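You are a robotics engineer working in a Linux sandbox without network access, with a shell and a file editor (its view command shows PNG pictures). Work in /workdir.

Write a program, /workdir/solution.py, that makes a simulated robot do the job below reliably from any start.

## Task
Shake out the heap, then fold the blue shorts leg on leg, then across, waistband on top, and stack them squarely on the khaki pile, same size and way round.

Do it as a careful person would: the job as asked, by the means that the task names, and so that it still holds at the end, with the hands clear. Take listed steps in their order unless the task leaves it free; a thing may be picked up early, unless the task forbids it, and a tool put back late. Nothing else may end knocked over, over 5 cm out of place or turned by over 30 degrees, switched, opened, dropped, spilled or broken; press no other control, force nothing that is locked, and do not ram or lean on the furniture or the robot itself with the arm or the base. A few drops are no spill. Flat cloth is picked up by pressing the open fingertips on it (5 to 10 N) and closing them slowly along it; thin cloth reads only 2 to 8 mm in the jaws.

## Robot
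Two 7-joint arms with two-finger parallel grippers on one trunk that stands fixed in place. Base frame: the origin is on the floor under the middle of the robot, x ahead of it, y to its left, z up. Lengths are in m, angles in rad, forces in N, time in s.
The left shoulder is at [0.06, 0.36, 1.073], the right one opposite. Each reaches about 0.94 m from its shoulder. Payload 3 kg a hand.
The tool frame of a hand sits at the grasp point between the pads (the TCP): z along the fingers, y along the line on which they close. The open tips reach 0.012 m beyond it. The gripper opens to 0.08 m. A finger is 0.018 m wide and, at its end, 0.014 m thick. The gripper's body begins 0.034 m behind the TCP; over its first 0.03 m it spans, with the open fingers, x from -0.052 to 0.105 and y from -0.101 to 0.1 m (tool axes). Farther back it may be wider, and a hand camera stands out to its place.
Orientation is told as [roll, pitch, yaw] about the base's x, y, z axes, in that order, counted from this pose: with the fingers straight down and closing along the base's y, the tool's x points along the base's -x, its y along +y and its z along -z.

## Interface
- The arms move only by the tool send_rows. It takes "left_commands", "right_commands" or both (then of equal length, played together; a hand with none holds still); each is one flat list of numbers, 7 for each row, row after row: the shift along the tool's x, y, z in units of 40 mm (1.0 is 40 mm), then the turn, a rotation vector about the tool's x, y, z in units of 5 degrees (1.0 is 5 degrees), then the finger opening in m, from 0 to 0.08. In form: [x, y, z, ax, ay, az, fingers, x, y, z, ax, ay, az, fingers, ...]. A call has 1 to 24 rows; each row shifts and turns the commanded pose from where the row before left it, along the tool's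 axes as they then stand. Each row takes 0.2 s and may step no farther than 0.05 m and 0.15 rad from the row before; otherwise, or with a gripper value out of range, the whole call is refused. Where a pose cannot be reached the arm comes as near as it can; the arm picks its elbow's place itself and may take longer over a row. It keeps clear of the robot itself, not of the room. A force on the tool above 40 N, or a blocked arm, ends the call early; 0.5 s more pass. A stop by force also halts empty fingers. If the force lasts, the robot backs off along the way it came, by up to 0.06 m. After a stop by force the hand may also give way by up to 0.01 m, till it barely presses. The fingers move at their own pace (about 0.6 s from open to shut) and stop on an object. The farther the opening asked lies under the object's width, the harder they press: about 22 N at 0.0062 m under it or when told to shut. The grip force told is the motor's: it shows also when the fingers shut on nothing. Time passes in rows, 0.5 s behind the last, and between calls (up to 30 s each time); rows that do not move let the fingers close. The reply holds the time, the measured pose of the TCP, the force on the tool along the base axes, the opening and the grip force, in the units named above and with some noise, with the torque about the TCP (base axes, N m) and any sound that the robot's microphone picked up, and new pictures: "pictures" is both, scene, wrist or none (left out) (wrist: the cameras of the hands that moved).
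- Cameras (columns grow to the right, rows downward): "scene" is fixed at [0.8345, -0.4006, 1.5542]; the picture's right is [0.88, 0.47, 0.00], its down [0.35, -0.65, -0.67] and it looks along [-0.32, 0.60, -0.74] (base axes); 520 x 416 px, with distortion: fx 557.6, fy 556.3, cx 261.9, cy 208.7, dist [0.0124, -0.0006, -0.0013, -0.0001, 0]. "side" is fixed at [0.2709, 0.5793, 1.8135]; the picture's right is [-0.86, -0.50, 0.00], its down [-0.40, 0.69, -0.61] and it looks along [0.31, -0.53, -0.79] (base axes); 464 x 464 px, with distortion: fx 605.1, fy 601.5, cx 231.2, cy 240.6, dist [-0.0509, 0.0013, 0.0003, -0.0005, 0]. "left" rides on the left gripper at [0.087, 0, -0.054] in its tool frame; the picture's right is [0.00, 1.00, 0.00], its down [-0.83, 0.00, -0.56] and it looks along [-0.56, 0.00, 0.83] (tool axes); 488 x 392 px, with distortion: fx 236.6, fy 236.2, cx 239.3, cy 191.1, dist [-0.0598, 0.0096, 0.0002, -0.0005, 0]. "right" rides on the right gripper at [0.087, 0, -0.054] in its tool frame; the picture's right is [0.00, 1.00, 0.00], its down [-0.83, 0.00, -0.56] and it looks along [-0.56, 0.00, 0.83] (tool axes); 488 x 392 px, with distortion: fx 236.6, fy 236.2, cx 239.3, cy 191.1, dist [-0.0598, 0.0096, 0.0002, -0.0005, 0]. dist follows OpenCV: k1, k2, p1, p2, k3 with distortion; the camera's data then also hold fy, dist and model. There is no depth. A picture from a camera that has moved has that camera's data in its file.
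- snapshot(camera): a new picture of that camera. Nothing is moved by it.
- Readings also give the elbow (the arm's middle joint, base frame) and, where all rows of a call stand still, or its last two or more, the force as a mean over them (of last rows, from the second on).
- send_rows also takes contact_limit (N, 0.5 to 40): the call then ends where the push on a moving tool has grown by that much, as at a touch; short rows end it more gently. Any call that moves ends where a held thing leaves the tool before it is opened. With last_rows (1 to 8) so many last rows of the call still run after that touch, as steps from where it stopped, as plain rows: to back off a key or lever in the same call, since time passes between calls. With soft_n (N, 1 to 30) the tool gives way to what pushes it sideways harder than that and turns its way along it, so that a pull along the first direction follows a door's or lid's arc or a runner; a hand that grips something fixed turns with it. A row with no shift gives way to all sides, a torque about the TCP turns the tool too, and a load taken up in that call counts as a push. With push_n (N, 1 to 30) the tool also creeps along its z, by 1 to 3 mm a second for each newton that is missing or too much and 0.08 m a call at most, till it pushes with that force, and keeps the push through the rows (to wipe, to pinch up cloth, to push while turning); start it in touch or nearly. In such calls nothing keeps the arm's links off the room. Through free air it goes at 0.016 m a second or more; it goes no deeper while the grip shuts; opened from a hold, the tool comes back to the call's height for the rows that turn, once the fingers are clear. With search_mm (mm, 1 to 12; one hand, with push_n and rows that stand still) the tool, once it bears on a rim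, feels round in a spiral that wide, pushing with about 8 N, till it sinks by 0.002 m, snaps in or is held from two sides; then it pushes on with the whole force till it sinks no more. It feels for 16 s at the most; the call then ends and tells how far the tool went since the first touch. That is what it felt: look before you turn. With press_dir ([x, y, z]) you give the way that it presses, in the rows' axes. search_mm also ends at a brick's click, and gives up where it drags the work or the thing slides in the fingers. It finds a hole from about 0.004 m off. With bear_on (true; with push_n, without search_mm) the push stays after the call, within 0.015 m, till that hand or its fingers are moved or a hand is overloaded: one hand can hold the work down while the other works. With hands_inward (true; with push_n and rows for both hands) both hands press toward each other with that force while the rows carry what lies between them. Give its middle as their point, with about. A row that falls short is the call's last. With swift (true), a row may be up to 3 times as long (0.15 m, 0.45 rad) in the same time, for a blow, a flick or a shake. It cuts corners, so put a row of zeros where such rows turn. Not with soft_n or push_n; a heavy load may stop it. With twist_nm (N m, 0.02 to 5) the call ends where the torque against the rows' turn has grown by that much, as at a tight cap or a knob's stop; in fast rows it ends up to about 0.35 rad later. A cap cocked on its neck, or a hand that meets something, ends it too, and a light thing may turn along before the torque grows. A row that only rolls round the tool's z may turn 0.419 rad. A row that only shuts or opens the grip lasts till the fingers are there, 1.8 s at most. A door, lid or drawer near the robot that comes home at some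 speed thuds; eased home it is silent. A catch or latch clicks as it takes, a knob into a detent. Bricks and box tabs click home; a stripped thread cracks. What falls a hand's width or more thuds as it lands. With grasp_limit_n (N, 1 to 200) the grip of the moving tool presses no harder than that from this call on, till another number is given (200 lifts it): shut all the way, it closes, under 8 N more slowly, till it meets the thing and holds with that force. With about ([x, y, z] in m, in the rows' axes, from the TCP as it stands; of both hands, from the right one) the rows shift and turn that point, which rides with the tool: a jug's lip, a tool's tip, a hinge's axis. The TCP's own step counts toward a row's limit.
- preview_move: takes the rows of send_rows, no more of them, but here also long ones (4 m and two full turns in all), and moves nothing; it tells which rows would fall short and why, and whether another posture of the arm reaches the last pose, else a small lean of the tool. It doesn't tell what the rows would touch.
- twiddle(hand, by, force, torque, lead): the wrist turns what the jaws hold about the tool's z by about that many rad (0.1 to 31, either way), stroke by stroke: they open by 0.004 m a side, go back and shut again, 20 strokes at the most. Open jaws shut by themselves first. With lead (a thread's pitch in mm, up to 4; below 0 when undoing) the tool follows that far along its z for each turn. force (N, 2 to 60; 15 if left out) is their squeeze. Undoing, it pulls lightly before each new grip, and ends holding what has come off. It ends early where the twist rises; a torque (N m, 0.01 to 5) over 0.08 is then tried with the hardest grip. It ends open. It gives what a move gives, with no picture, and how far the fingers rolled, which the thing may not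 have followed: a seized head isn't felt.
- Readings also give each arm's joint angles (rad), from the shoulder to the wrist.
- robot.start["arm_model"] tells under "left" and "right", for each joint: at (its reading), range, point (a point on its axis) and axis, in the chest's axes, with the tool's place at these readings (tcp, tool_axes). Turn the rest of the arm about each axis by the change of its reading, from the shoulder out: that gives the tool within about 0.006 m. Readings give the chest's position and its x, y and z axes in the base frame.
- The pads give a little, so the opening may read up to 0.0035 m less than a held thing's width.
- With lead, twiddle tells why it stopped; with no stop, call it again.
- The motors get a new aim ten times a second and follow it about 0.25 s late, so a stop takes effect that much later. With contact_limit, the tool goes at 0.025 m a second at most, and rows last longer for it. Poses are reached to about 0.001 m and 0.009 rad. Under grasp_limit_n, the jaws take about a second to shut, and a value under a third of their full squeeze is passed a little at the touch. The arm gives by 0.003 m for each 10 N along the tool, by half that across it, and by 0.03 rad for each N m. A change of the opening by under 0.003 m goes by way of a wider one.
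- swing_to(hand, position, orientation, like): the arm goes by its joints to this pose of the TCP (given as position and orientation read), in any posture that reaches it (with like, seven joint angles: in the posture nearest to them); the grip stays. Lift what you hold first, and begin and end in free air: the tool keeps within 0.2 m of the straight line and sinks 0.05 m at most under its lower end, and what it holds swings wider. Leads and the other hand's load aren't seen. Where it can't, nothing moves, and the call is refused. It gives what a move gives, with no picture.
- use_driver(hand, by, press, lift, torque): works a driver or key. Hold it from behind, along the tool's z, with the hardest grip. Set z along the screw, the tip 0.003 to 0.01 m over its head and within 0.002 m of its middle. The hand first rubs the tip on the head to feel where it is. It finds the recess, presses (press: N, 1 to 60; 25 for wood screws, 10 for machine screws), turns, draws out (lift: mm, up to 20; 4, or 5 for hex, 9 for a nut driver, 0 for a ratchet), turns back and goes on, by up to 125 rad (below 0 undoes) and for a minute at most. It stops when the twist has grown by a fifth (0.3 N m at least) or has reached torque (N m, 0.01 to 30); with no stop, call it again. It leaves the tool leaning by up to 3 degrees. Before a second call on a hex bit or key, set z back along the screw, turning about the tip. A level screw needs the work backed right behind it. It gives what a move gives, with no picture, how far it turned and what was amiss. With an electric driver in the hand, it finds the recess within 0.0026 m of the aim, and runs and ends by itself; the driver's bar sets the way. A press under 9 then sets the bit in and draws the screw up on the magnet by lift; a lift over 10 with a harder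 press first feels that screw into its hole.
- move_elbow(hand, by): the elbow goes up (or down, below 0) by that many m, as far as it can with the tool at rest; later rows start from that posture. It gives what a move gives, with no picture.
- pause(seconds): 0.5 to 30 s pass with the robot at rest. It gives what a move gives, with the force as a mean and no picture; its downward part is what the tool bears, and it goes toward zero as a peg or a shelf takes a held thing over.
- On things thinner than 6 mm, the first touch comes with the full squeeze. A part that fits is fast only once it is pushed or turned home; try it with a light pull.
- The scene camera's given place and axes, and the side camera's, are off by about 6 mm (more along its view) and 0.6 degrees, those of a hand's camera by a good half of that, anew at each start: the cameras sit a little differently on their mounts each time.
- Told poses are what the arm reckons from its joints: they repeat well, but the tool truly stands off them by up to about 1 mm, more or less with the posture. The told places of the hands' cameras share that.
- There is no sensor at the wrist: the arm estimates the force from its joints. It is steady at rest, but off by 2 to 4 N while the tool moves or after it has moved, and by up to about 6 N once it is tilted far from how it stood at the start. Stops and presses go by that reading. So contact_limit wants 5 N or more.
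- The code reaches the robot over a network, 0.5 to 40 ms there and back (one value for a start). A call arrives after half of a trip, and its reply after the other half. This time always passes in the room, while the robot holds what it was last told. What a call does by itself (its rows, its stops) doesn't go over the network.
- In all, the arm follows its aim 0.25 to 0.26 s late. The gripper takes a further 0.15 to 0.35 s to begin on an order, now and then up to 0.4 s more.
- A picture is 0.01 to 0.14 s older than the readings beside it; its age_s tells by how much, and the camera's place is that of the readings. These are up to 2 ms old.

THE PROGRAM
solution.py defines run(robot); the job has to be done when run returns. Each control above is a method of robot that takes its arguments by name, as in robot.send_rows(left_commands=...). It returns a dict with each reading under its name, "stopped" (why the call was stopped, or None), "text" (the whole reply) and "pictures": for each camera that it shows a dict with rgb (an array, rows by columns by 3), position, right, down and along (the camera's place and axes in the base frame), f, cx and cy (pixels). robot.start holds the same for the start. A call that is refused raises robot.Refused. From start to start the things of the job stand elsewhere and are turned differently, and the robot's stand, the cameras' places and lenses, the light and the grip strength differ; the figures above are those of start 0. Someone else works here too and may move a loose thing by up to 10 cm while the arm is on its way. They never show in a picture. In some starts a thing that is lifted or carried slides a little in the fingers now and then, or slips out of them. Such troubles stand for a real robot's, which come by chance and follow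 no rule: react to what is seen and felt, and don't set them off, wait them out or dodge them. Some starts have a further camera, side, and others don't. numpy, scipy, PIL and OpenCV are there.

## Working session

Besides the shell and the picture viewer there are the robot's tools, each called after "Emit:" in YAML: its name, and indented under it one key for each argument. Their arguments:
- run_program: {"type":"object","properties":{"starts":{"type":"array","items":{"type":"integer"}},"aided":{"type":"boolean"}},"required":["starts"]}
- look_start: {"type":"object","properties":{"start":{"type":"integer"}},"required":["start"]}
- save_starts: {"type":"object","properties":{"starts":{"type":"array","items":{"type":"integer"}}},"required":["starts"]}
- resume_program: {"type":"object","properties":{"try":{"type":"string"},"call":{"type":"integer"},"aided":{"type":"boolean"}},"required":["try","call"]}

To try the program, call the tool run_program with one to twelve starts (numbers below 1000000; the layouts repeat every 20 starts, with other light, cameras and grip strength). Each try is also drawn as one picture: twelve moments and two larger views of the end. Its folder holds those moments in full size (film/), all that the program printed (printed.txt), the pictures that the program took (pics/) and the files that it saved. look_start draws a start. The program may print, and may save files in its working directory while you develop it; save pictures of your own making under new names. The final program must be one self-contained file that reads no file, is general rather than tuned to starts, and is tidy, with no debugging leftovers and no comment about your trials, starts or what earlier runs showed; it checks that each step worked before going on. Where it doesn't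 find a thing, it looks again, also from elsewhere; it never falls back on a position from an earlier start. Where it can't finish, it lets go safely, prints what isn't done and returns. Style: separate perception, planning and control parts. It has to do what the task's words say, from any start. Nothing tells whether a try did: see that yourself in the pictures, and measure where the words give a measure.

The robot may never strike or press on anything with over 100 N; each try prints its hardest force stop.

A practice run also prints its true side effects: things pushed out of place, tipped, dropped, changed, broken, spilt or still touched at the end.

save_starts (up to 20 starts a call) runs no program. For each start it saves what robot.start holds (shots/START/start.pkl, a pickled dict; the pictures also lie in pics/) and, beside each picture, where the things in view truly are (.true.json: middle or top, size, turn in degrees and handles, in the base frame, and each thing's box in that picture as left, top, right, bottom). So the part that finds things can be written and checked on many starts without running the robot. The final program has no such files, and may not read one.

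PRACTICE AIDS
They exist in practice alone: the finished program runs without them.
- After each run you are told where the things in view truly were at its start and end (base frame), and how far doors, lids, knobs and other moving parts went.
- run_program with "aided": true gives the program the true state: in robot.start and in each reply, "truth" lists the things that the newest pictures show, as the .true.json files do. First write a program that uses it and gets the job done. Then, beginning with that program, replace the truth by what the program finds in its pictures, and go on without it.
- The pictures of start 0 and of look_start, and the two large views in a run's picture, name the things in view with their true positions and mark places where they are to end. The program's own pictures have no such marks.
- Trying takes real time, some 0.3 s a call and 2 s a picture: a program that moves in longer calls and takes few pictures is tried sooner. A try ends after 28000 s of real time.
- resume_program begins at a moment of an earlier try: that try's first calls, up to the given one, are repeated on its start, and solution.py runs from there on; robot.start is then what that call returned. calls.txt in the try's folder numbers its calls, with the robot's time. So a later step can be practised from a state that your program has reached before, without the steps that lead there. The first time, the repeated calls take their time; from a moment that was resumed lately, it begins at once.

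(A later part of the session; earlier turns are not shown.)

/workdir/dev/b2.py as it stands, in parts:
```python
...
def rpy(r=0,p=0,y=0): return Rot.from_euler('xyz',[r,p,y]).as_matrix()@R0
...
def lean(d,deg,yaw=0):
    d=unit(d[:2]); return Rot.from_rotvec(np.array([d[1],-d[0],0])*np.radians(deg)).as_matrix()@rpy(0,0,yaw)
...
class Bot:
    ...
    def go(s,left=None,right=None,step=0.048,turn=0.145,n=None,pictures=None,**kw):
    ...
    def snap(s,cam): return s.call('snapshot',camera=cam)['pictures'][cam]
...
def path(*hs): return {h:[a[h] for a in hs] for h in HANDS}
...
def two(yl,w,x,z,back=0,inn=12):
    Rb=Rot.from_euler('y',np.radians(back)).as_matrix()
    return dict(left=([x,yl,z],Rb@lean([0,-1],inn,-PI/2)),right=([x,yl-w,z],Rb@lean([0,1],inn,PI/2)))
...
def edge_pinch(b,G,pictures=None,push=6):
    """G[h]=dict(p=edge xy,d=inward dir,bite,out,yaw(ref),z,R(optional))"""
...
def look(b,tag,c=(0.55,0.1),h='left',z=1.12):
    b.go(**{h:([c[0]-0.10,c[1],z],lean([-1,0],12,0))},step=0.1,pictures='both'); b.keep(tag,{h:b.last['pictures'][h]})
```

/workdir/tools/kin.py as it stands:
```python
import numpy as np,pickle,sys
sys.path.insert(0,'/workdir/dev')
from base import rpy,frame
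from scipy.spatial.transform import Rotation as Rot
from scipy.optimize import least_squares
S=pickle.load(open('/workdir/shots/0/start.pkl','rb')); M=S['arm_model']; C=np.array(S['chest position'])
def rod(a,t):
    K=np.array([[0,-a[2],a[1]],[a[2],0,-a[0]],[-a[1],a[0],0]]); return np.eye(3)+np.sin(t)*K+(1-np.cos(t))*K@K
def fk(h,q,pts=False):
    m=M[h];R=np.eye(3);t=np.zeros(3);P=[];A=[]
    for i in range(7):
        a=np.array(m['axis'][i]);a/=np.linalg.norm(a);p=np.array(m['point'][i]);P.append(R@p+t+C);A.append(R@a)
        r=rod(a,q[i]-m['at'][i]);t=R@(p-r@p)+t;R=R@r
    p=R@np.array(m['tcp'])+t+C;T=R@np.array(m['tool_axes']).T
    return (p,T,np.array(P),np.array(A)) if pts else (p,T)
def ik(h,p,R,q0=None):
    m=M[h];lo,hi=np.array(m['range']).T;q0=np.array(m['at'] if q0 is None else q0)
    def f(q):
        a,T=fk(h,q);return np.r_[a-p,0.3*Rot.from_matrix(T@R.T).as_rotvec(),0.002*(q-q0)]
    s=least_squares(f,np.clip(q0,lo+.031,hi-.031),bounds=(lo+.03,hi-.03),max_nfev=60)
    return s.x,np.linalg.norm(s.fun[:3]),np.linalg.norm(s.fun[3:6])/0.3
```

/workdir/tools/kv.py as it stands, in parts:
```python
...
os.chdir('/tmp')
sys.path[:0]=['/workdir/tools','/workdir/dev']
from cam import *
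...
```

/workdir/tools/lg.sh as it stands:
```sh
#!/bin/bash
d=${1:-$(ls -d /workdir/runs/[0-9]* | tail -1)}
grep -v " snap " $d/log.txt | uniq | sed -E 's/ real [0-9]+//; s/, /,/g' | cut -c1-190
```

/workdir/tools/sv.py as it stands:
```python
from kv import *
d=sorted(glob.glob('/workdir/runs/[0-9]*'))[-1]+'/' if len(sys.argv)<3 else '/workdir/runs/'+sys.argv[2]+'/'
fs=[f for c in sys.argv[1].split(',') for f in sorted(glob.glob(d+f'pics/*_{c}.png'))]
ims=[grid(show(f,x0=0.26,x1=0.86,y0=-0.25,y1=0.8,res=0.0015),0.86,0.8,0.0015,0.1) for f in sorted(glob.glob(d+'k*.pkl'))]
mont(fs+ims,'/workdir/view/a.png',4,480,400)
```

View /workdir/view/a.png

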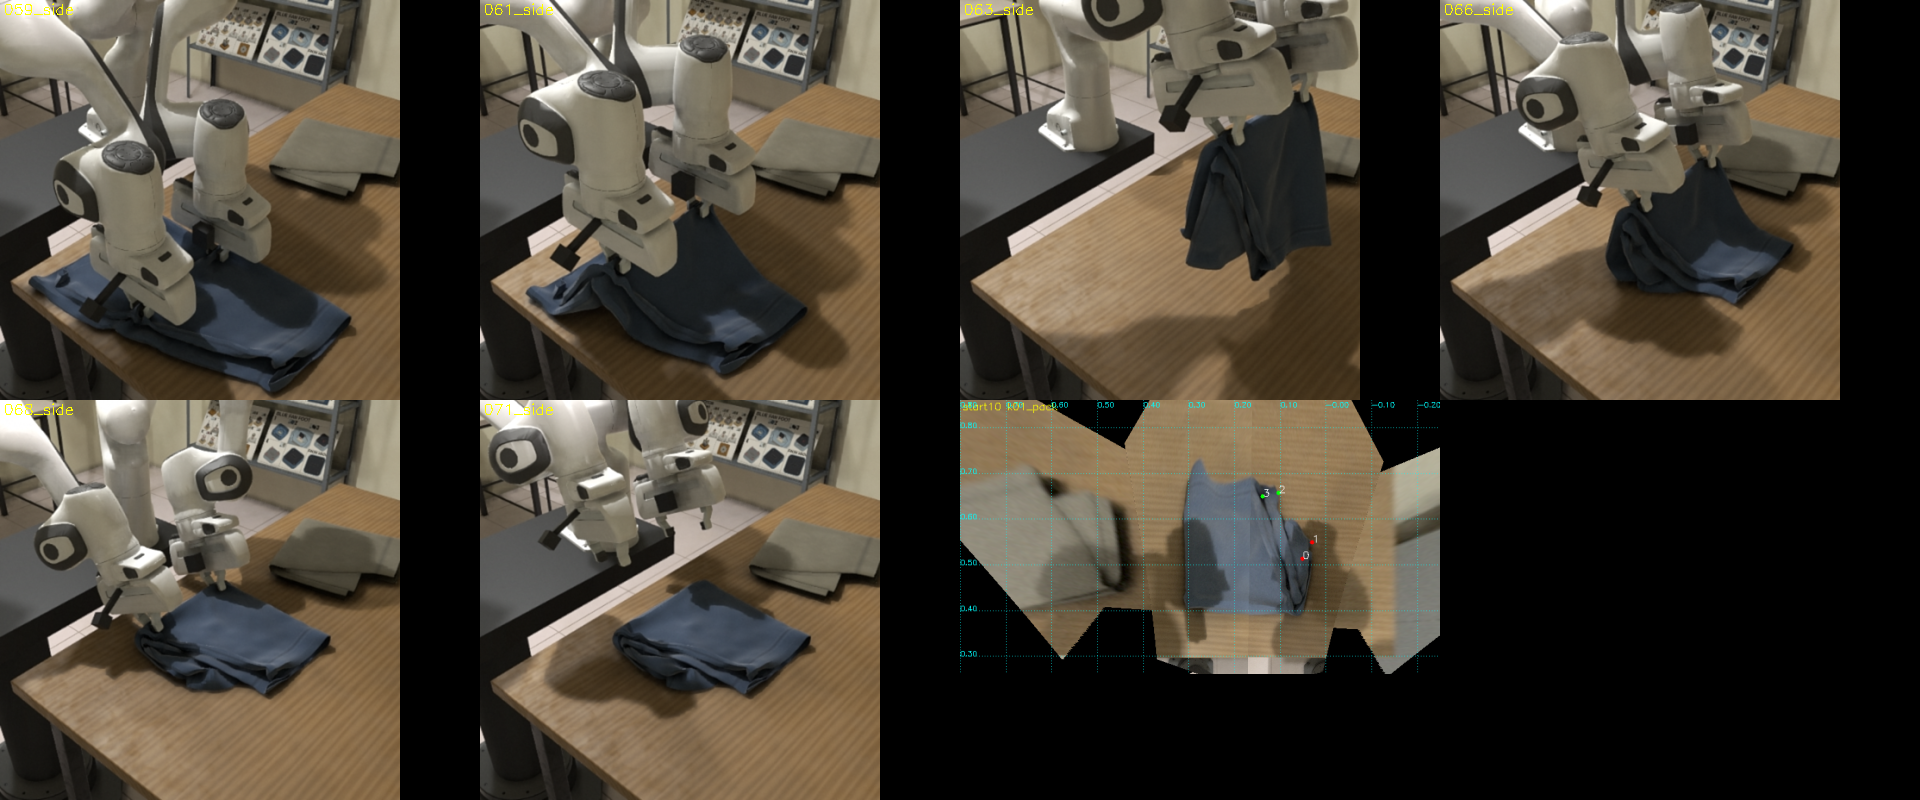

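```bash
cd /workdir; tail -8 runs/011_start10/log.txt | cut -c1-300; tail -5 runs/011_start10/calls.txt; tail -5 runs/011_start10/printed.txt | cut -c1-600; python - <<'E'
import cv2,numpy as np
ims=[]
for f in ['061','063','066','071']:
    s=cv2.imread(f'/workdir/runs/011_start10/pics/{f}_side.png')[110:400,100:464]; s=(255*(s/255.)**0.65).astype(np.uint8)
    ims.append(cv2.resize(s,None,fx=2.2,fy=2.2,interpolation=cv2.INTER_CUBIC))
cv2.imwrite('/workdir/view/a.png',np.vstack([np.hstack(ims[:2]),np.hstack(ims[2:])]))
E
```

```text
   T [[0.514, 0.052, 0.751], [0.55, 0.03, 0.756], [0.658, 0.104, 0.766], [0.65, 0.138, 0.769]] neck [0.675, 0.294, 0.759] open 0.3 top 0.79 c [0.514, 0.18, 0.762]
#14 send 6r real 4 t 137.3 L[0.3735, 0.2856, 0.9084] g0.08 F[-0.4, 1.9, -1.6] R[0.3766, 0.0744, 0.9319] g0.08 F[1.0, -1.1, 0.9]
   T [[0.514, 0.052, 0.751], [0.55, 0.03, 0.756], [0.658, 0.104, 0.766], [0.65, 0.138, 0.769]] neck [0.675, 0.294, 0.759] open 0.3 top 0.79 c [0.514, 0.18, 0.762]
    off left [-0.0665 -0.0444 -0.2616] 1.551
    off right [-0.0634  0.0944 -0.2381] 1.409
KEEP 1 pack
#15 snap 0r real 1 t 137.3 L[0.3735, 0.2856, 0.9084] g0.08 F[-0.4, 1.9, -1.6] R[0.3766, 0.0744, 0.9319] g0.08 F[1.0, -1.1, 0.9]
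   T [[0.514, 0.052, 0.751], [0.55, 0.03, 0.756], [0.658, 0.104, 0.766], [0.65, 0.138, 0.769]] neck [0.675, 0.294, 0.759] open 0.3 top 0.79 c [0.514, 0.18, 0.762]
47 132.4 s send_rows
48 132.4 s snapshot
49 136.1 s send_rows
50 137.3 s send_rows
51 137.4 s snapshot
```

View /workdir/view/a.png

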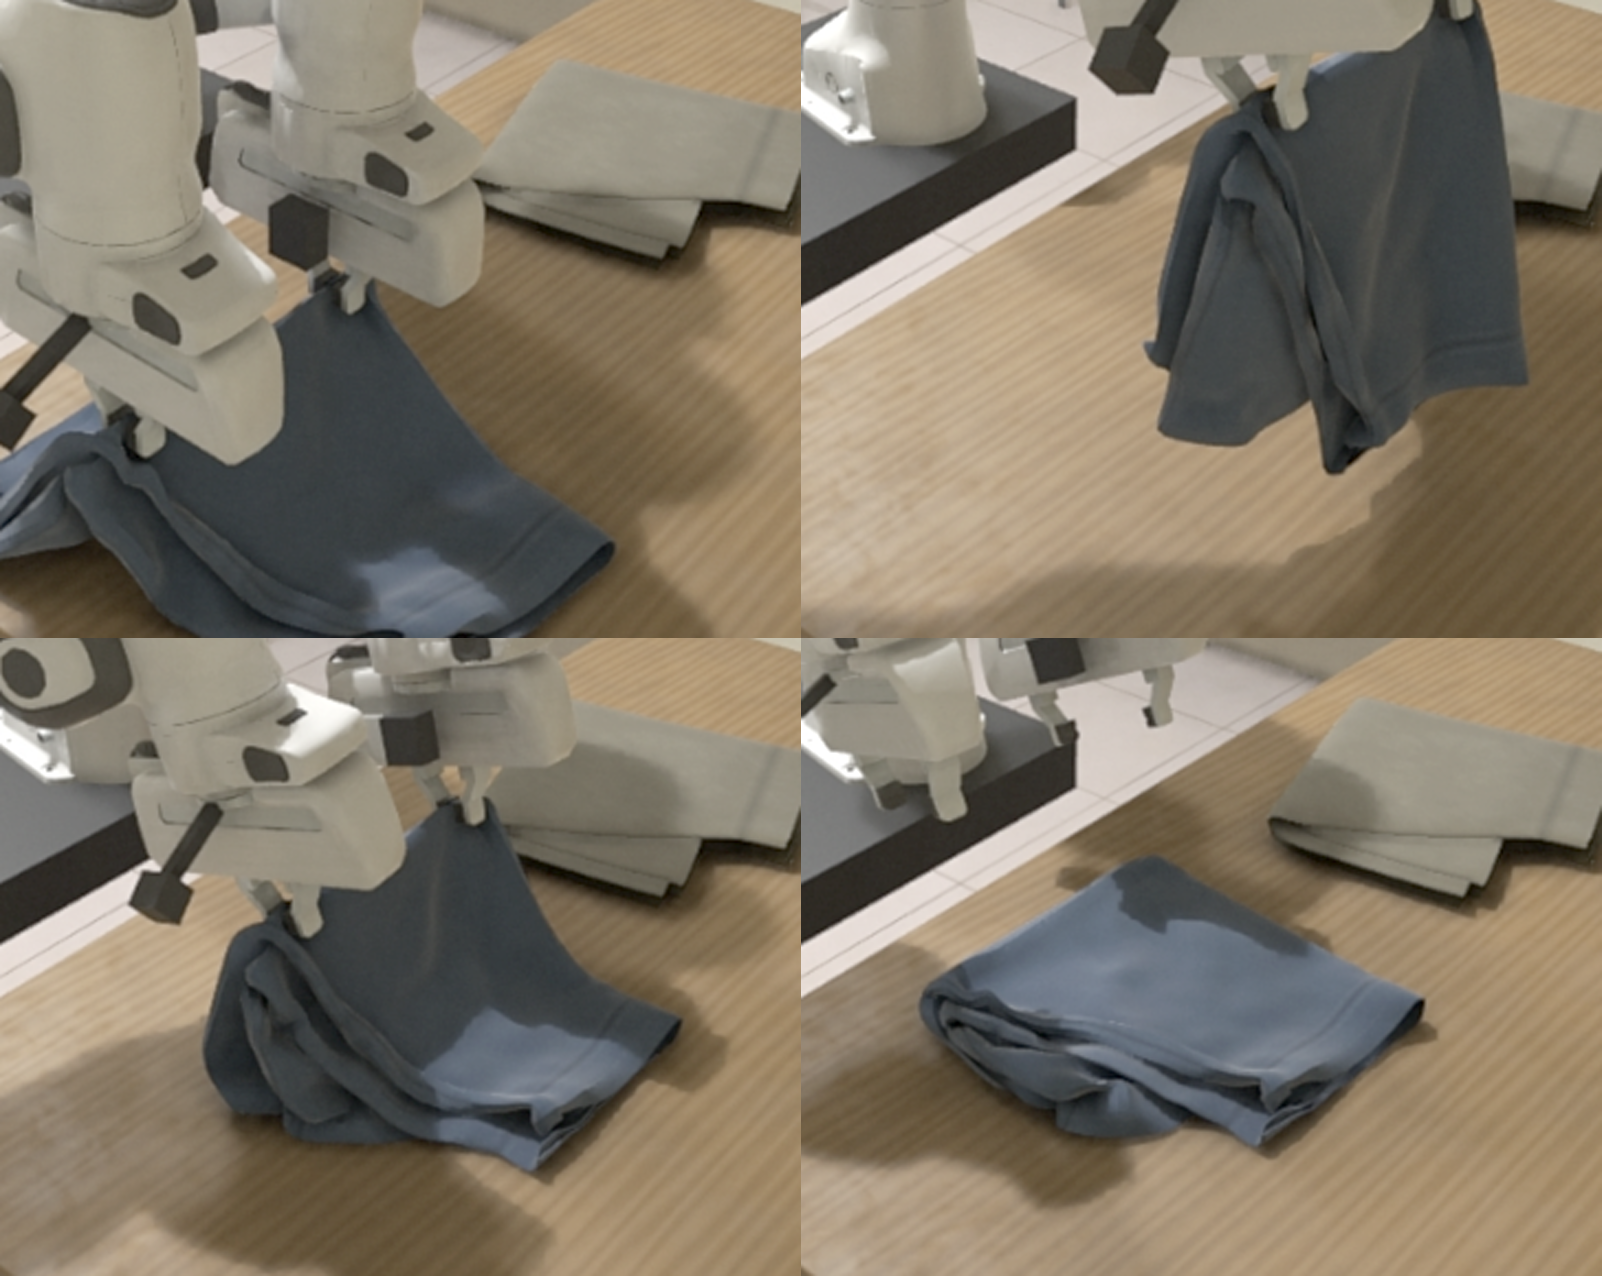

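```bash
cd /workdir; cat > solution.py <<'E'
import sys,os
sys.path.insert(0,'/workdir/dev')
from b2 import *
def run(robot):
    b=Bot(robot)
    b.go(right=([0.36,-0.12,1.0],),left=([0.40,0.36,0.98],),step=0.1)
    b.go(right=([0.40,0.0,1.12],lean([0,1],5,PI/2)),left=([0.45,0.36,1.0],rpy()),step=0.1)
    edge_pinch(b,{'left':dict(p=[0.505,0.31],d=[0,-1],bite=0.06,yaw=0,z=0.010)},pictures='wrist',push=8); b.snap('side')
    R=lean([0,-1],20,0); R2=lean([0.26,-1],20,0.26)
    b.go(left=[([0.52,0.29,0.83],R),([0.56,0.38,0.87],R2)],step=0.03,pictures='wrist'); b.snap('side')
    b.go(left=[([0.53,0.52,0.86],R2)],right=[([0.42,0.2,1.1],lean([0,1],20,PI/2))],step=0.04,pictures='wrist'); b.snap('side')
    b.go(left=[([0.50,0.63,0.83],R2),([0.487,0.69,0.812],R2)],step=0.03,pictures='wrist'); b.snap('side')
    p=b.cmd['left'][0]
    b.go(left=[(None,None,0.05),(p+[-0.008,0.03,0.005],),(p+[-0.01,0.04,0.1],None,0.08)],right=([0.4,-0.1,1.1],))
    look(b,'end',(0.54,0.58)); b.snap('side')
E
```

```text
(no output)
```

Emit:
resume_program:
  try: "011_start10"
  call: 49
  aided: true

```text
start 10: the program ran to its end; ended at 154 s after 14 calls; force stops 0; side effects: none; picture: runs/012_start10/film.png
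truly, at the start (base frame, m): blue work shorts middle [0.553, 0.125, 0.781], its own corners (two of the hem, then the upper outer ends) [[0.506, 0.145, 0.752], [0.521, 0.015, 0.751], [0.637, 0.006, 0.755], [0.652, 0.162, 0.752]], the middle of its top edge [0.58, 0.049, 0.752], 19% lying open
truly, at the end (base frame, m): blue work shorts middle [0.516, 0.593, 0.797], its own corners (two of the hem, then the upper outer ends) [[0.576, 0.431, 0.788], [0.594, 0.458, 0.791], [0.667, 0.56, 0.799], [0.655, 0.593, 0.801]], the middle of its top edge [0.594, 0.614, 0.784], 26% lying open; folded khaki shorts middle [0.54, 0.583, 0.774], turned -75.0 degrees; folded khaki shorts middle [0.532, 0.59, 0.758], turned -78.0 degrees
```

```bash
cd /workdir; tools/lg.sh ; python tools/sv.py side,left
```

```text
   T [[0.514,0.052,0.751],[0.55,0.03,0.756],[0.658,0.104,0.766],[0.65,0.138,0.769]] neck [0.675,0.294,0.759] open 0.3 top 0.79 c [0.514,0.18,0.762]
#1 send 3r t 137.4 L[0.3784,0.3096,0.9176] g0.08 F[-0.5,1.6,-0.3] R[0.3617,-0.0491,0.9612] g0.08 F[1.2,-1.2,1.8]
   T [[0.514,0.052,0.751],[0.55,0.03,0.756],[0.658,0.104,0.766],[0.65,0.138,0.769]] neck [0.675,0.294,0.759] open 0.3 top 0.79 c [0.514,0.18,0.762]
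    off left [-0.0216 -0.0504 -0.0624] 0.002
    off right [ 0.0017  0.0709 -0.0388] 0.007
#2 send 6r t 138.1 L[0.3785,0.3094,0.9176] g0.08 F[0.2,0.8,0.8] R[0.3681,-0.0412,0.9882] g0.08 F[0.0,0.1,1.3]
   T [[0.514,0.052,0.751],[0.55,0.03,0.756],[0.658,0.104,0.766],[0.65,0.138,0.769]] neck [0.675,0.294,0.759] open 0.3 top 0.79 c [0.514,0.18,0.762]
    off left [-0.0715 -0.0506 -0.0824] 1.654
    off right [-0.0319 -0.0412 -0.1318] 0.406
#3 send 9r t 141.3 L[0.5042,0.2842,0.7741] g0.0681 F[0.1,-0.3,1.0] R[0.368,-0.0413,0.9879] g0.08 F[-0.2,0.5,1.4]
   T [[0.514,0.052,0.751],[0.55,0.03,0.756],[0.658,0.104,0.767],[0.65,0.138,0.769]] neck [0.675,0.293,0.76] open 0.3 top 0.79 c [0.514,0.18,0.762]
#4 send 7r t 143.3 L[0.5049,0.2541,0.7709] g0.0092 F[0.3,4.7,9.8] R[0.3679,-0.0413,0.9879] g0.08 F[1.4,0.7,0.0]
   T [[0.514,0.053,0.751],[0.551,0.031,0.755],[0.661,0.107,0.767],[0.652,0.141,0.768]] neck [0.664,0.3,0.761] open 0.27 top 0.792 c [0.515,0.177,0.762]
    off left [-0.0001  0.0011 -0.0036] 0.006
   T [[0.514,0.053,0.751],[0.551,0.031,0.755],[0.661,0.107,0.767],[0.652,0.141,0.768]] neck [0.664,0.3,0.761] open 0.27 top 0.792 c [0.515,0.177,0.762]
#6 send 7r t 145.3 L[0.5601,0.3785,0.8703] g0.0087 F[-1.2,-0.3,-1.1] R[0.3681,-0.0412,0.9879] g0.08 F[-0.2,2.2,-0.4]
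   T [[0.584,0.187,0.751],[0.608,0.187,0.757],[0.712,0.283,0.767],[0.699,0.309,0.764]] neck [0.642,0.446,0.762] open 0.22 top 0.887 c [0.565,0.325,0.794]
#8 send 7r t 147.9 L[0.5312,0.5181,0.8608] g0.0087 F[-0.7,0.8,-0.2] R[0.4213,0.1995,1.0991] g0.08 F[1.9,-0.5,0.0]
   T [[0.597,0.31,0.751],[0.618,0.314,0.757],[0.702,0.422,0.766],[0.687,0.448,0.769]] neck [0.631,0.48,0.784] open 0.23 top 0.878 c [0.55,0.444,0.797]
#10 send 7r t 149.9 L[0.4887,0.6883,0.8141] g0.0087 F[0.4,-2.4,0.6] R[0.421,0.1995,1.0993] g0.08 F[1.8,0.2,-0.8]
   T [[0.576,0.431,0.788],[0.594,0.459,0.791],[0.666,0.561,0.799],[0.653,0.594,0.803]] neck [0.594,0.614,0.784] open 0.25 top 0.832 c [0.516,0.594,0.797]
    off left [ 0.0017 -0.0017  0.0021] 0.006
   T [[0.576,0.431,0.788],[0.594,0.459,0.791],[0.666,0.561,0.799],[0.653,0.594,0.803]] neck [0.594,0.614,0.784] open 0.25 top 0.832 c [0.516,0.594,0.797]
#12 send 10r t 152.9 L[0.4791,0.7283,0.9141] g0.08 F[-1.0,0.8,-0.9] R[0.4001,-0.1002,1.0992] g0.08 F[2.0,-0.1,1.4]
   T [[0.576,0.431,0.788],[0.594,0.458,0.791],[0.667,0.56,0.799],[0.655,0.593,0.801]] neck [0.594,0.614,0.784] open 0.26 top 0.828 c [0.516,0.593,0.797]
    off left [ 0.0021 -0.0017  0.0021] 0.007
#13 send 3r t 154.0 L[0.4411,0.5779,1.121] g0.08 F[0.4,1.0,-0.2] R[0.4001,-0.1002,1.0991] g0.08 F[1.6,0.5,2.4]
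   T [[0.576,0.431,0.788],[0.594,0.458,0.791],[0.667,0.56,0.799],[0.655,0.593,0.801]] neck [0.594,0.614,0.784] open 0.26 top 0.828 c [0.516,0.593,0.797]
KEEP 1 end
   T [[0.576,0.431,0.788],[0.594,0.458,0.791],[0.667,0.56,0.799],[0.655,0.593,0.801]] neck [0.594,0.614,0.784] open 0.26 top 0.828 c [0.516,0.593,0.797]
```

View /workdir/view/a.png

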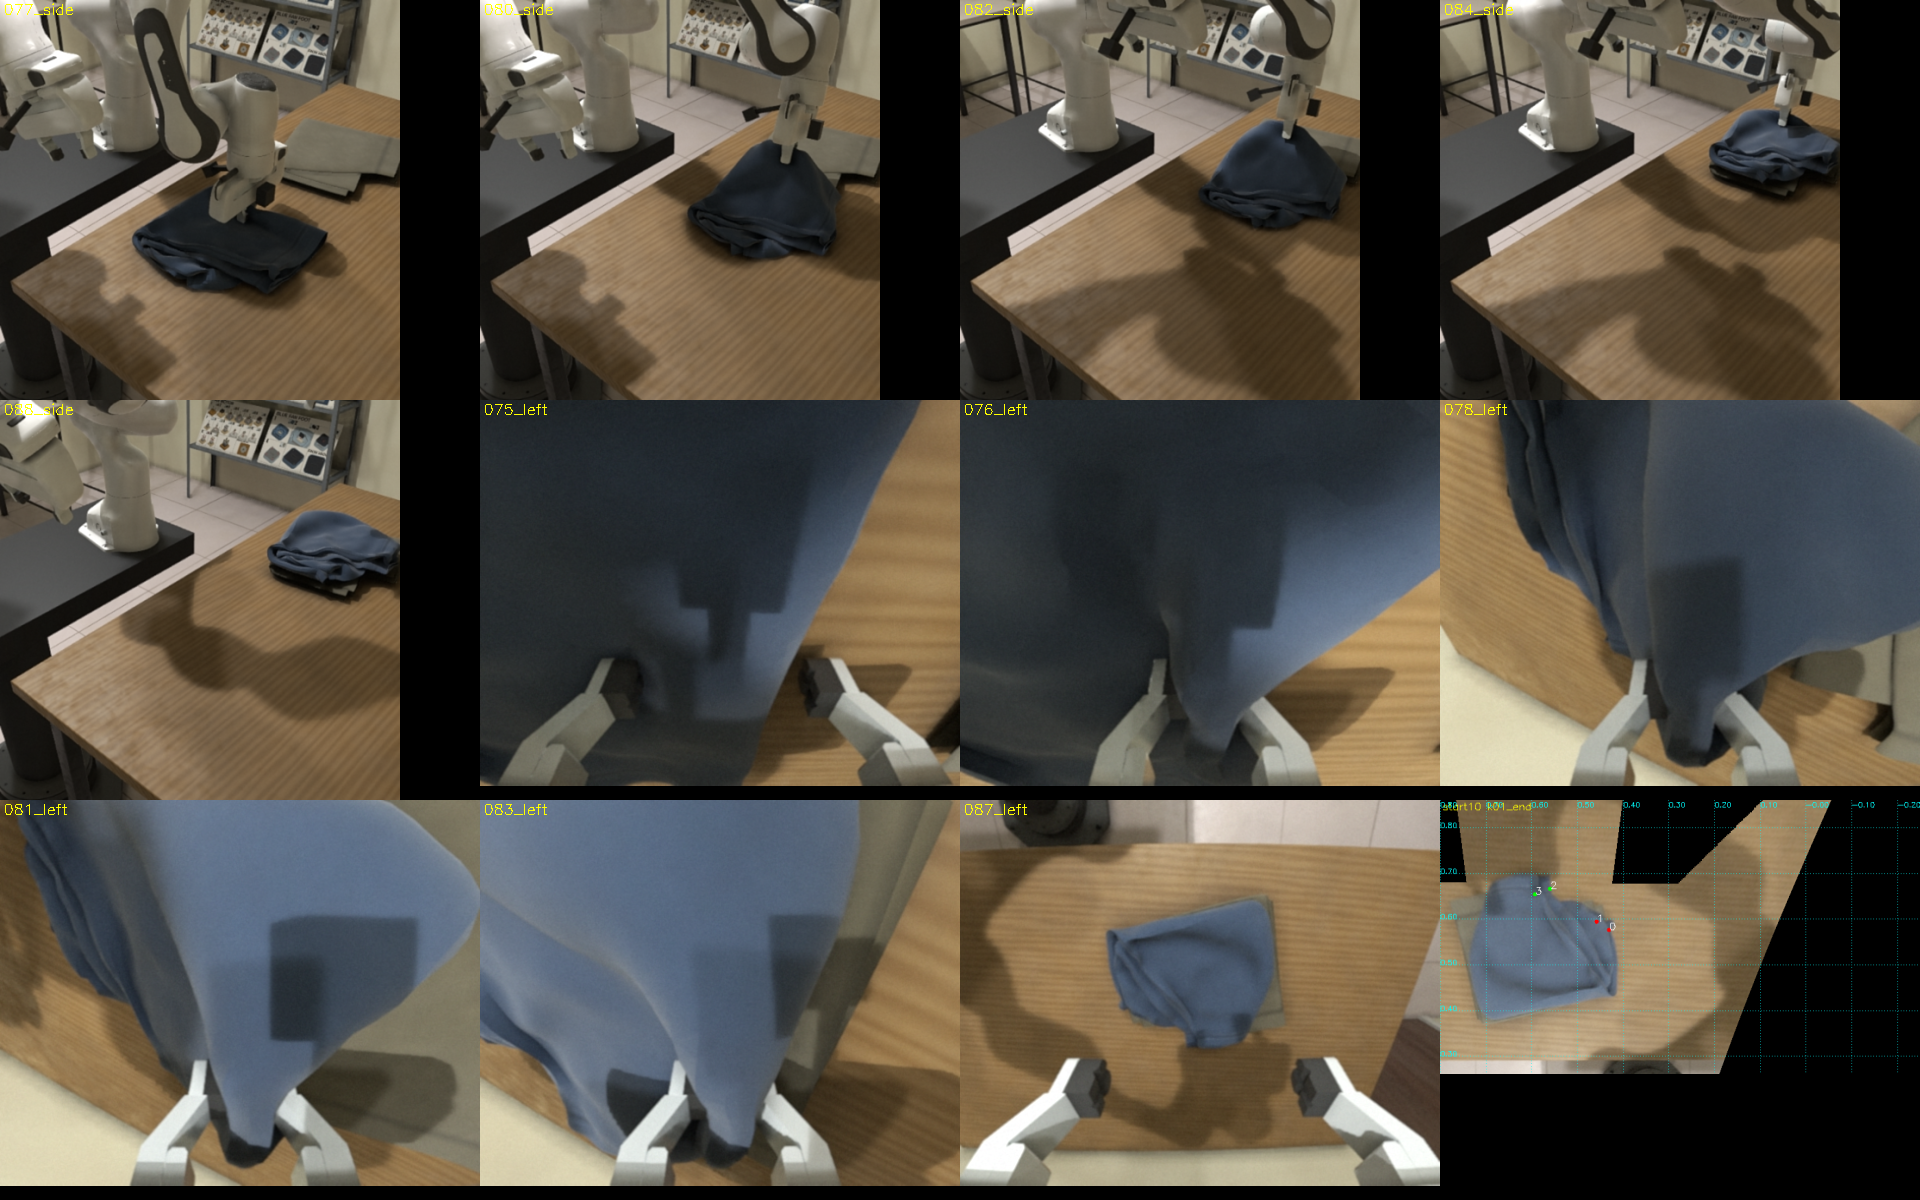

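```bash
cd /workdir; cat > solution.py <<'E'
import sys,os
sys.path.insert(0,'/workdir/dev')
from b2 import *
def run(robot):
    b=Bot(robot)
    b.go(right=([0.36,-0.12,1.0],),left=([0.40,0.36,0.98],))
    b.go(right=([0.40,-0.05,1.12],lean([0,1],5,PI/2)),left=([0.45,0.36,1.0],rpy()))
    edge_pinch(b,{'left':dict(p=[0.53,0.31],d=[0,-1],bite=0.06,yaw=0,z=0.010)},push=8)
    up=Rot.from_euler('y',np.radians(-20)).as_matrix()
    R=up@lean([0,-1],10,0); R2=Rot.from_euler('z',0.26).as_matrix()@up@lean([0,-1],25,0)
    b.go(left=[([0.54,0.28,0.85],R),([0.57,0.34,0.935],R2)],step=0.03); b.snap('side')
    b.go(left=[([0.565,0.44,0.935],R2)],right=[([0.42,0.15,1.1],lean([0,1],20,PI/2))],step=0.04); b.snap('side')
    b.go(left=[([0.545,0.56,0.88],R2)],step=0.03,pictures='wrist'); b.snap('side'); b.snap('right')
    R3=lean([0.26,-1],20,0.26)
    b.go(left=[([0.52,0.65,0.83],R3),([0.51,0.70,0.812],R3)],step=0.03,pictures='wrist'); b.snap('side')
    p=b.cmd['left'][0]
    b.go(left=[(None,None,0.05),(p+[-0.008,0.03,0.005],),(p+[-0.01,0.04,0.1],None,0.08)],right=([0.4,-0.1,1.1],))
    look(b,'end',(0.58,0.58)); b.snap('side')
E
```

```text
(no output)
```

Emit:
resume_program:
  try: "011_start10"
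  call: 49
  aided: true

```text
start 10: the program ran to its end; ended at 155 s after 16 calls; force stops 0; side effects: none; picture: runs/013_start10/film.png
truly, at the start (base frame, m): blue work shorts middle [0.553, 0.125, 0.781], its own corners (two of the hem, then the upper outer ends) [[0.506, 0.145, 0.752], [0.521, 0.015, 0.751], [0.637, 0.006, 0.755], [0.652, 0.162, 0.752]], the middle of its top edge [0.58, 0.049, 0.752], 19% lying open
truly, at the end (base frame, m): blue work shorts middle [0.52, 0.597, 0.798], its own corners (two of the hem, then the upper outer ends) [[0.605, 0.455, 0.783], [0.616, 0.474, 0.789], [0.627, 0.545, 0.784], [0.654, 0.602, 0.793]], the middle of its top edge [0.507, 0.637, 0.785], 24% lying open; folded khaki shorts middle [0.54, 0.583, 0.774], turned -75.0 degrees; folded khaki shorts middle [0.532, 0.59, 0.758], turned -78.0 degrees
```

```bash
cd /workdir; tools/lg.sh | tail -n +6; python tools/sv.py side,left,right
```

```text
#2 send 12r t 138.1 L[0.3786,0.3098,0.9175] g0.08 F[0.7,0.3,0.7] R[0.366,-0.0171,0.9567] g0.08 F[0.3,0.2,1.0]
   T [[0.514,0.052,0.751],[0.55,0.03,0.756],[0.658,0.104,0.766],[0.65,0.138,0.769]] neck [0.675,0.294,0.759] open 0.3 top 0.79 c [0.514,0.18,0.762]
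    off left [-0.0714 -0.0502 -0.0825] 1.654
    off right [-0.034   0.0329 -0.1633] 0.441
#3 send 9r t 140.7 L[0.5301,0.2832,0.7744] g0.0681 F[-1.7,0.5,2.1] R[0.3656,-0.0167,0.9568] g0.08 F[-0.2,0.4,1.5]
   T [[0.514,0.052,0.751],[0.55,0.03,0.756],[0.658,0.104,0.766],[0.65,0.138,0.768]] neck [0.675,0.293,0.76] open 0.3 top 0.79 c [0.515,0.18,0.762]
#4 send 7r t 143.1 L[0.5305,0.2531,0.7715] g0.0083 F[0.4,5.0,6.8] R[0.3655,-0.0166,0.9569] g0.08 F[1.5,0.7,0.3]
   T [[0.515,0.053,0.751],[0.551,0.031,0.755],[0.662,0.106,0.767],[0.653,0.14,0.768]] neck [0.665,0.298,0.761] open 0.27 top 0.795 c [0.516,0.177,0.762]
    off left [ 0.0005  0.0001 -0.003 ] 0.004
#5 send 7r t 145.0 L[0.5691,0.3384,0.9348] g0.0078 F[-0.9,0.5,-0.7] R[0.3656,-0.0166,0.9568] g0.08 F[0.2,2.9,0.2]
   T [[0.605,0.219,0.751],[0.65,0.209,0.753],[0.678,0.337,0.763],[0.676,0.343,0.804]] neck [0.579,0.431,0.87] open 0.17 top 0.955 c [0.571,0.309,0.836]
   T [[0.605,0.219,0.751],[0.65,0.209,0.753],[0.677,0.336,0.763],[0.676,0.342,0.804]] neck [0.579,0.43,0.87] open 0.17 top 0.955 c [0.571,0.308,0.836]
#7 send 6r t 146.9 L[0.5653,0.4395,0.9351] g0.0078 F[-1.5,-1.3,-1.0] R[0.4205,0.1499,1.1004] g0.08 F[2.1,-0.2,1.2]
   T [[0.607,0.314,0.751],[0.652,0.306,0.753],[0.66,0.426,0.759],[0.668,0.437,0.802]] neck [0.566,0.523,0.866] open 0.17 top 0.956 c [0.568,0.405,0.836]
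#9 send 5r t 148.4 L[0.5454,0.5599,0.8804] g0.0078 F[-0.2,-1.1,-0.9] R[0.4202,0.1495,1.1002] g0.08 F[1.9,0.1,0.5]
   T [[0.608,0.372,0.751],[0.653,0.371,0.753],[0.645,0.45,0.764],[0.663,0.501,0.779]] neck [0.548,0.589,0.789] open 0.21 top 0.901 c [0.557,0.482,0.81]
   T [[0.608,0.372,0.751],[0.653,0.371,0.754],[0.644,0.45,0.764],[0.663,0.501,0.779]] neck [0.548,0.589,0.789] open 0.21 top 0.901 c [0.557,0.482,0.81]
#12 send 6r t 150.2 L[0.5112,0.6991,0.8142] g0.0078 F[-0.8,-3.4,3.0] R[0.4198,0.1494,1.1004] g0.08 F[0.8,-0.1,0.6]
   T [[0.605,0.455,0.783],[0.616,0.476,0.789],[0.627,0.546,0.785],[0.649,0.601,0.803]] neck [0.507,0.637,0.784] open 0.23 top 0.834 c [0.519,0.598,0.799]
   T [[0.605,0.455,0.783],[0.616,0.476,0.789],[0.627,0.546,0.785],[0.649,0.6,0.803]] neck [0.507,0.637,0.784] open 0.23 top 0.834 c [0.519,0.598,0.799]
#14 send 9r t 153.5 L[0.5016,0.7397,0.9132] g0.08 F[-0.6,0.3,-0.6] R[0.3984,-0.1004,1.0998] g0.08 F[1.6,0.1,0.3]
   T [[0.605,0.455,0.783],[0.616,0.474,0.789],[0.627,0.545,0.784],[0.654,0.602,0.793]] neck [0.507,0.637,0.785] open 0.24 top 0.83 c [0.52,0.597,0.798]
#15 send 3r t 154.6 L[0.4805,0.5798,1.12] g0.08 F[-0.4,1.3,-0.1] R[0.3996,-0.0999,1.0996] g0.08 F[-0.1,1.7,0.8]
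   T [[0.605,0.455,0.783],[0.616,0.474,0.789],[0.627,0.545,0.784],[0.654,0.602,0.793]] neck [0.507,0.637,0.785] open 0.24 top 0.83 c [0.52,0.597,0.798]
KEEP 1 end
   T [[0.605,0.455,0.783],[0.616,0.474,0.789],[0.627,0.545,0.784],[0.654,0.602,0.793]] neck [0.507,0.637,0.785] open 0.24 top 0.83 c [0.52,0.597,0.798]
```

View /workdir/view/a.png

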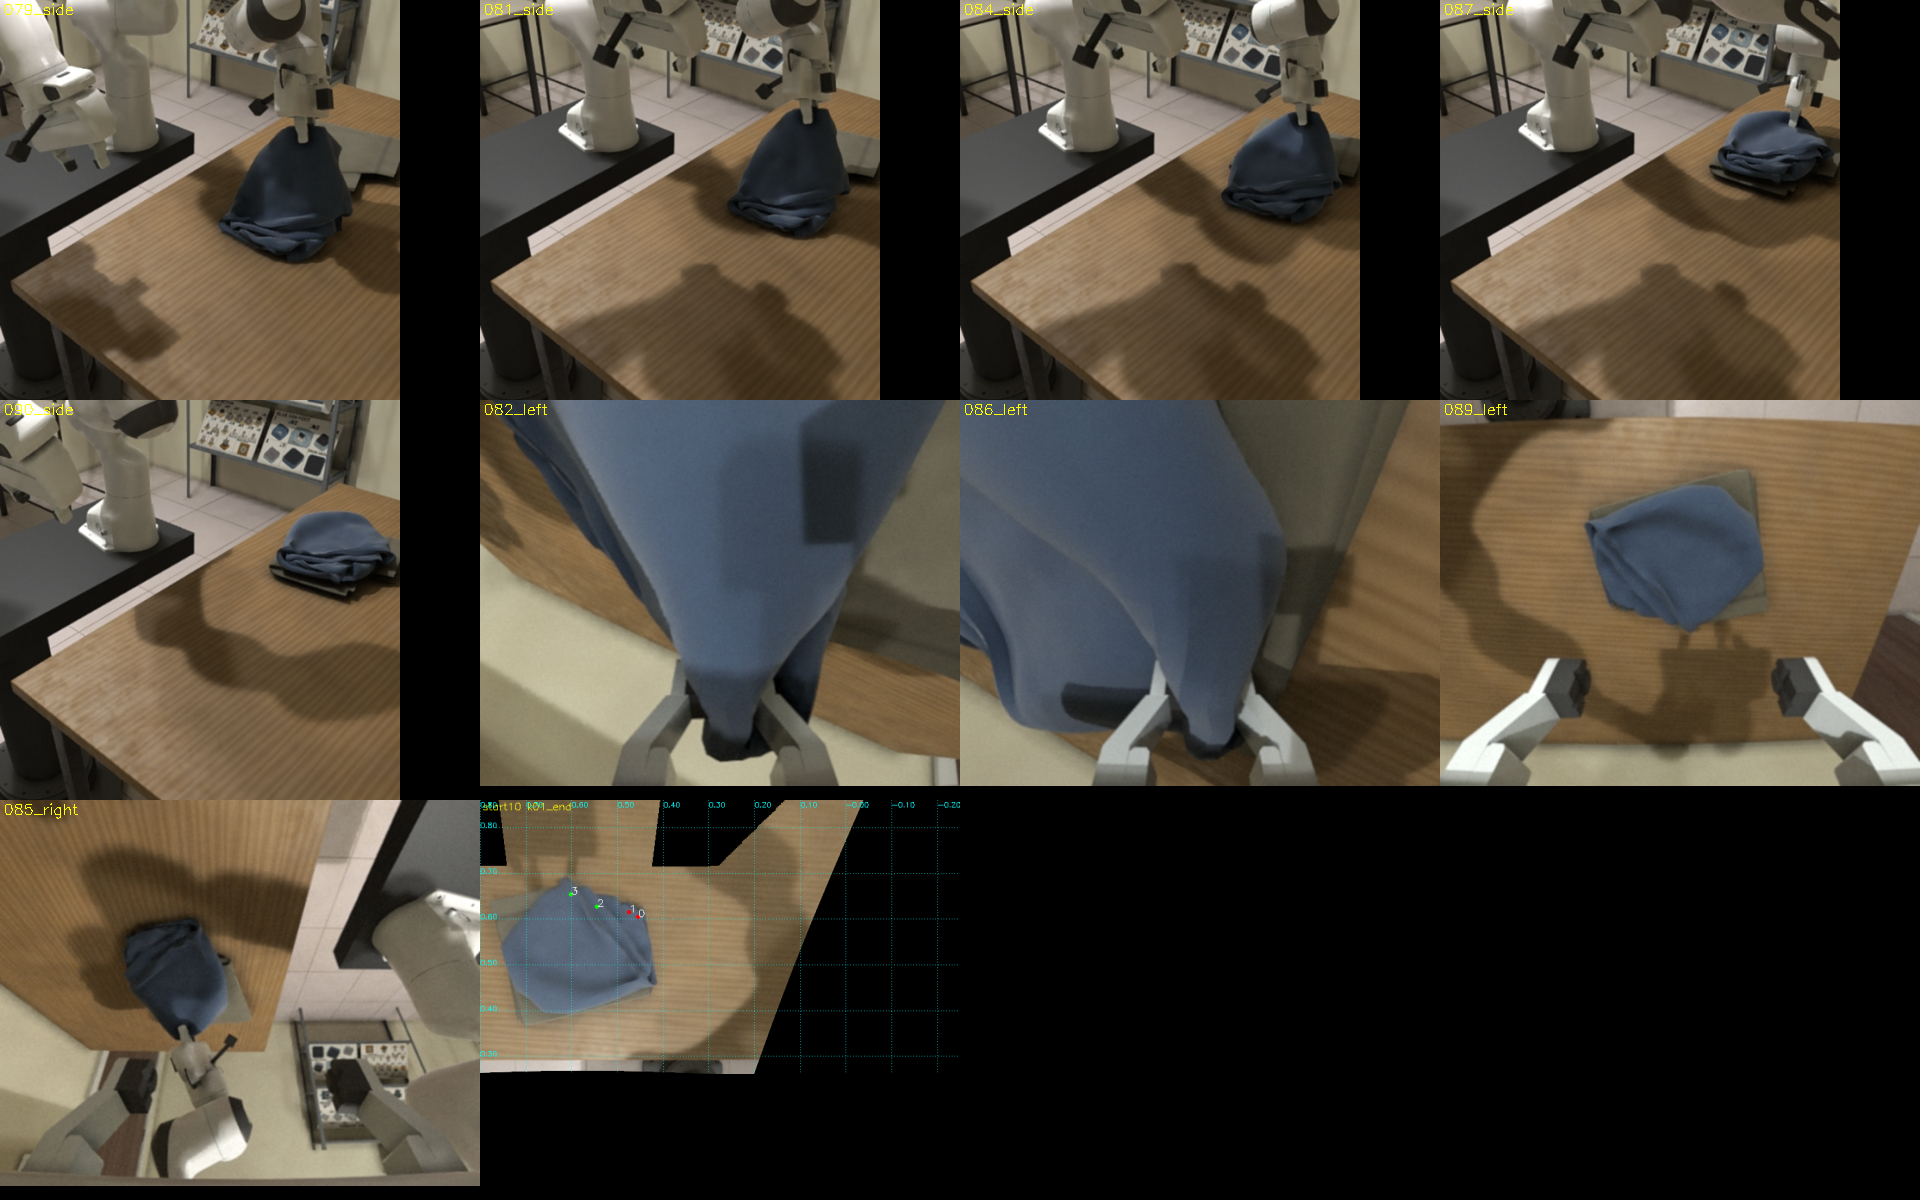

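```bash
cd /tmp; cat > /tmp/a.py <<'E'
import sys; sys.path[:0]=['/workdir/tools','/workdir/dev']
from kin import *
from b2 import two,lean,PI
print(np.round(M['left']['range'],2).tolist())
def t(h,p,R):
    best=None
    for q0 in (None,):
        q,e,r=ik(h,np.array(p),R,q0); 
    return f'{h[0]} {np.round(p,3)} e{e:.3f} r{r:.2f} q{np.round(q,1)}'
for x,z,back in [(0.35,0.80,-28),(0.35,0.80,-15),(0.35,0.9,-28),(0.35,0.9,-10),(0.35,1.0,0),(0.45,0.88,-35),(0.56,0.98,-45),(0.66,1.05,-55),(0.68,1.05,-55),(0.68,1.05,-70)]:
    for yl in (0.48,0.52):
        H=two(yl,0.2,x,z,back,0); print(back,t('left',*H['left']),'|',t('right',*H['right']))
E
python /tmp/a.py
```

```text
[[-2.86, 2.86], [-1.73, 1.73], [-2.86, 2.86], [0.1, 3.04], [-2.86, 2.86], [-0.58, 3.12], [-3.65, 2.08]]
-28 l [0.35 0.48 0.8 ] e0.020 r0.08 q[-0.8  0.3  0.1  3.  -0.6 -0.5 -1.7] | r [0.35 0.28 0.8 ] e0.000 r0.00 q[ 1.1  0.8  0.1  1.6 -0.9  0.7  0.3]
-28 l [0.35 0.52 0.8 ] e0.007 r0.03 q[-1.2  0.4  0.4  3.  -0.5 -0.5 -2. ] | r [0.35 0.32 0.8 ] e0.000 r0.00 q[ 1.2  0.9  0.1  1.4 -0.8  0.8  0.2]
-15 l [0.35 0.48 0.8 ] e0.000 r0.00 q[-0.2  0.2 -0.5  3.  -0.8 -0.4 -1.5] | r [0.35 0.28 0.8 ] e0.000 r0.00 q[ 1.   0.8  0.2  1.6 -0.6  0.7  0. ]
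-15 l [0.35 0.52 0.8 ] e0.000 r0.00 q[-0.4  0.3 -0.4  2.9 -1.  -0.4 -1.3] | r [0.35 0.32 0.8 ] e0.000 r0.00 q[ 1.1  0.9  0.2  1.4 -0.6  0.8 -0. ]
-28 l [0.35 0.48 0.9 ] e0.000 r0.00 q[ 0.2 -0.4 -1.2  3.  -1.7 -0.1 -0.8] | r [0.35 0.28 0.9 ] e0.000 r0.00 q[ 1.   0.6  0.2  1.7 -0.8  0.8  0.2]
-28 l [0.35 0.52 0.9 ] e0.000 r0.00 q[ 0.3 -0.4 -1.4  3.  -1.4  0.  -1.3] | r [0.35 0.32 0.9 ] e0.000 r0.00 q[ 1.1  0.7  0.2  1.5 -0.8  0.9  0.1]
-10 l [0.35 0.48 0.9 ] e0.000 r0.00 q[ 0.4 -0.7 -1.1  3.  -1.1  0.6 -1.3] | r [0.35 0.28 0.9 ] e0.000 r0.00 q[ 0.9  0.7  0.3  1.6 -0.5  0.9 -0.1]
-10 l [0.35 0.52 0.9 ] e0.000 r0.00 q[ 0.1 -0.5 -0.8  3.  -0.6  0.4 -1.7] | r [0.35 0.32 0.9 ] e0.000 r0.00 q[ 1.   0.8  0.3  1.4 -0.4  1.  -0.1]
0 l [0.35 0.48 1.  ] e0.000 r0.00 q[ 0.2 -0.8 -0.6  2.9 -0.5  1.  -1.6] | r [0.35 0.28 1.  ] e0.000 r0.00 q[ 0.8  0.6  0.4  1.5 -0.3  1.1 -0.3]
0 l [0.35 0.52 1.  ] e0.000 r0.00 q[ 0.1 -0.7 -0.6  2.8 -0.5  1.  -1.7] | r [0.35 0.32 1.  ] e0.000 r0.00 q[ 0.9  0.7  0.4  1.2 -0.3  1.2 -0.3]
-35 l [0.45 0.48 0.88] e0.000 r0.00 q[-0.5  0.1 -0.1  2.9 -0.7 -0.5 -1.5] | r [0.45 0.28 0.88] e0.000 r0.00 q[ 1.   0.8  0.1  1.5 -0.9  0.8  0.2]
-35 l [0.45 0.52 0.88] e0.000 r0.00 q[-0.5  0.2 -0.2  2.8 -0.9 -0.5 -1.3] | r [0.45 0.32 0.88] e0.000 r0.00 q[ 1.1  0.9  0.   1.3 -0.8  0.8  0.1]
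-45 l [0.56 0.48 0.98] e0.000 r0.00 q[-0.3  0.1 -0.3  2.6 -0.9 -0.4 -1. ] | r [0.56 0.28 0.98] e0.000 r0.00 q[ 1.   0.8  0.   1.3 -0.9  0.8  0. ]
-45 l [0.56 0.52 0.98] e0.000 r0.00 q[-0.4  0.1 -0.3  2.5 -1.2 -0.5 -0.9] | r [0.56 0.32 0.98] e0.000 r0.00 q[ 1.1  0.9 -0.1  1.1 -0.8  0.9 -0.1]
-55 l [0.66 0.48 1.05] e0.000 r0.00 q[-0.2  0.2 -0.2  2.3 -0.9 -0.5 -0.9] | r [0.66 0.28 1.05] e0.000 r0.00 q[ 1.   1.  -0.2  0.9 -0.9  0.8 -0.2]
-55 l [0.66 0.52 1.05] e0.000 r0.00 q[-0.4  0.2 -0.2  2.2 -1.1 -0.5 -0.8] | r [0.66 0.32 1.05] e0.008 r0.01 q[ 1.1  1.3 -0.7  0.5 -0.2  0.9 -0.4]
-55 l [0.68 0.48 1.05] e0.000 r0.00 q[-1.5  0.5  1.2  2.1 -2.1  0.   0. ] | r [0.68 0.28 1.05] e0.000 r0.00 q[ 1.   1.  -0.2  0.8 -0.8  0.8 -0.2]
-55 l [0.68 0.52 1.05] e0.000 r0.00 q[-0.4  0.3 -0.1  2.2 -1.2 -0.5 -0.7] | r [0.68 0.32 1.05] e0.017 r0.03 q[ 1.1  1.3 -0.8  0.5 -0.1  0.9 -0.4]
-70 l [0.68 0.48 1.05] e0.000 r0.00 q[-1.7  1.   1.5  2.2 -2.7  0.4  0.1] | r [0.68 0.28 1.05] e0.000 r0.00 q[ 1.1  1.  -0.3  0.9 -1.1  0.8  0.1]
-70 l [0.68 0.52 1.05] e0.000 r0.00 q[-1.7  1.1  1.5  2.1 -2.6  0.3 -0. ] | r [0.68 0.32 1.05] e0.007 r0.01 q[ 1.1  1.4 -0.9  0.5 -0.3  0.8 -0.2]
```

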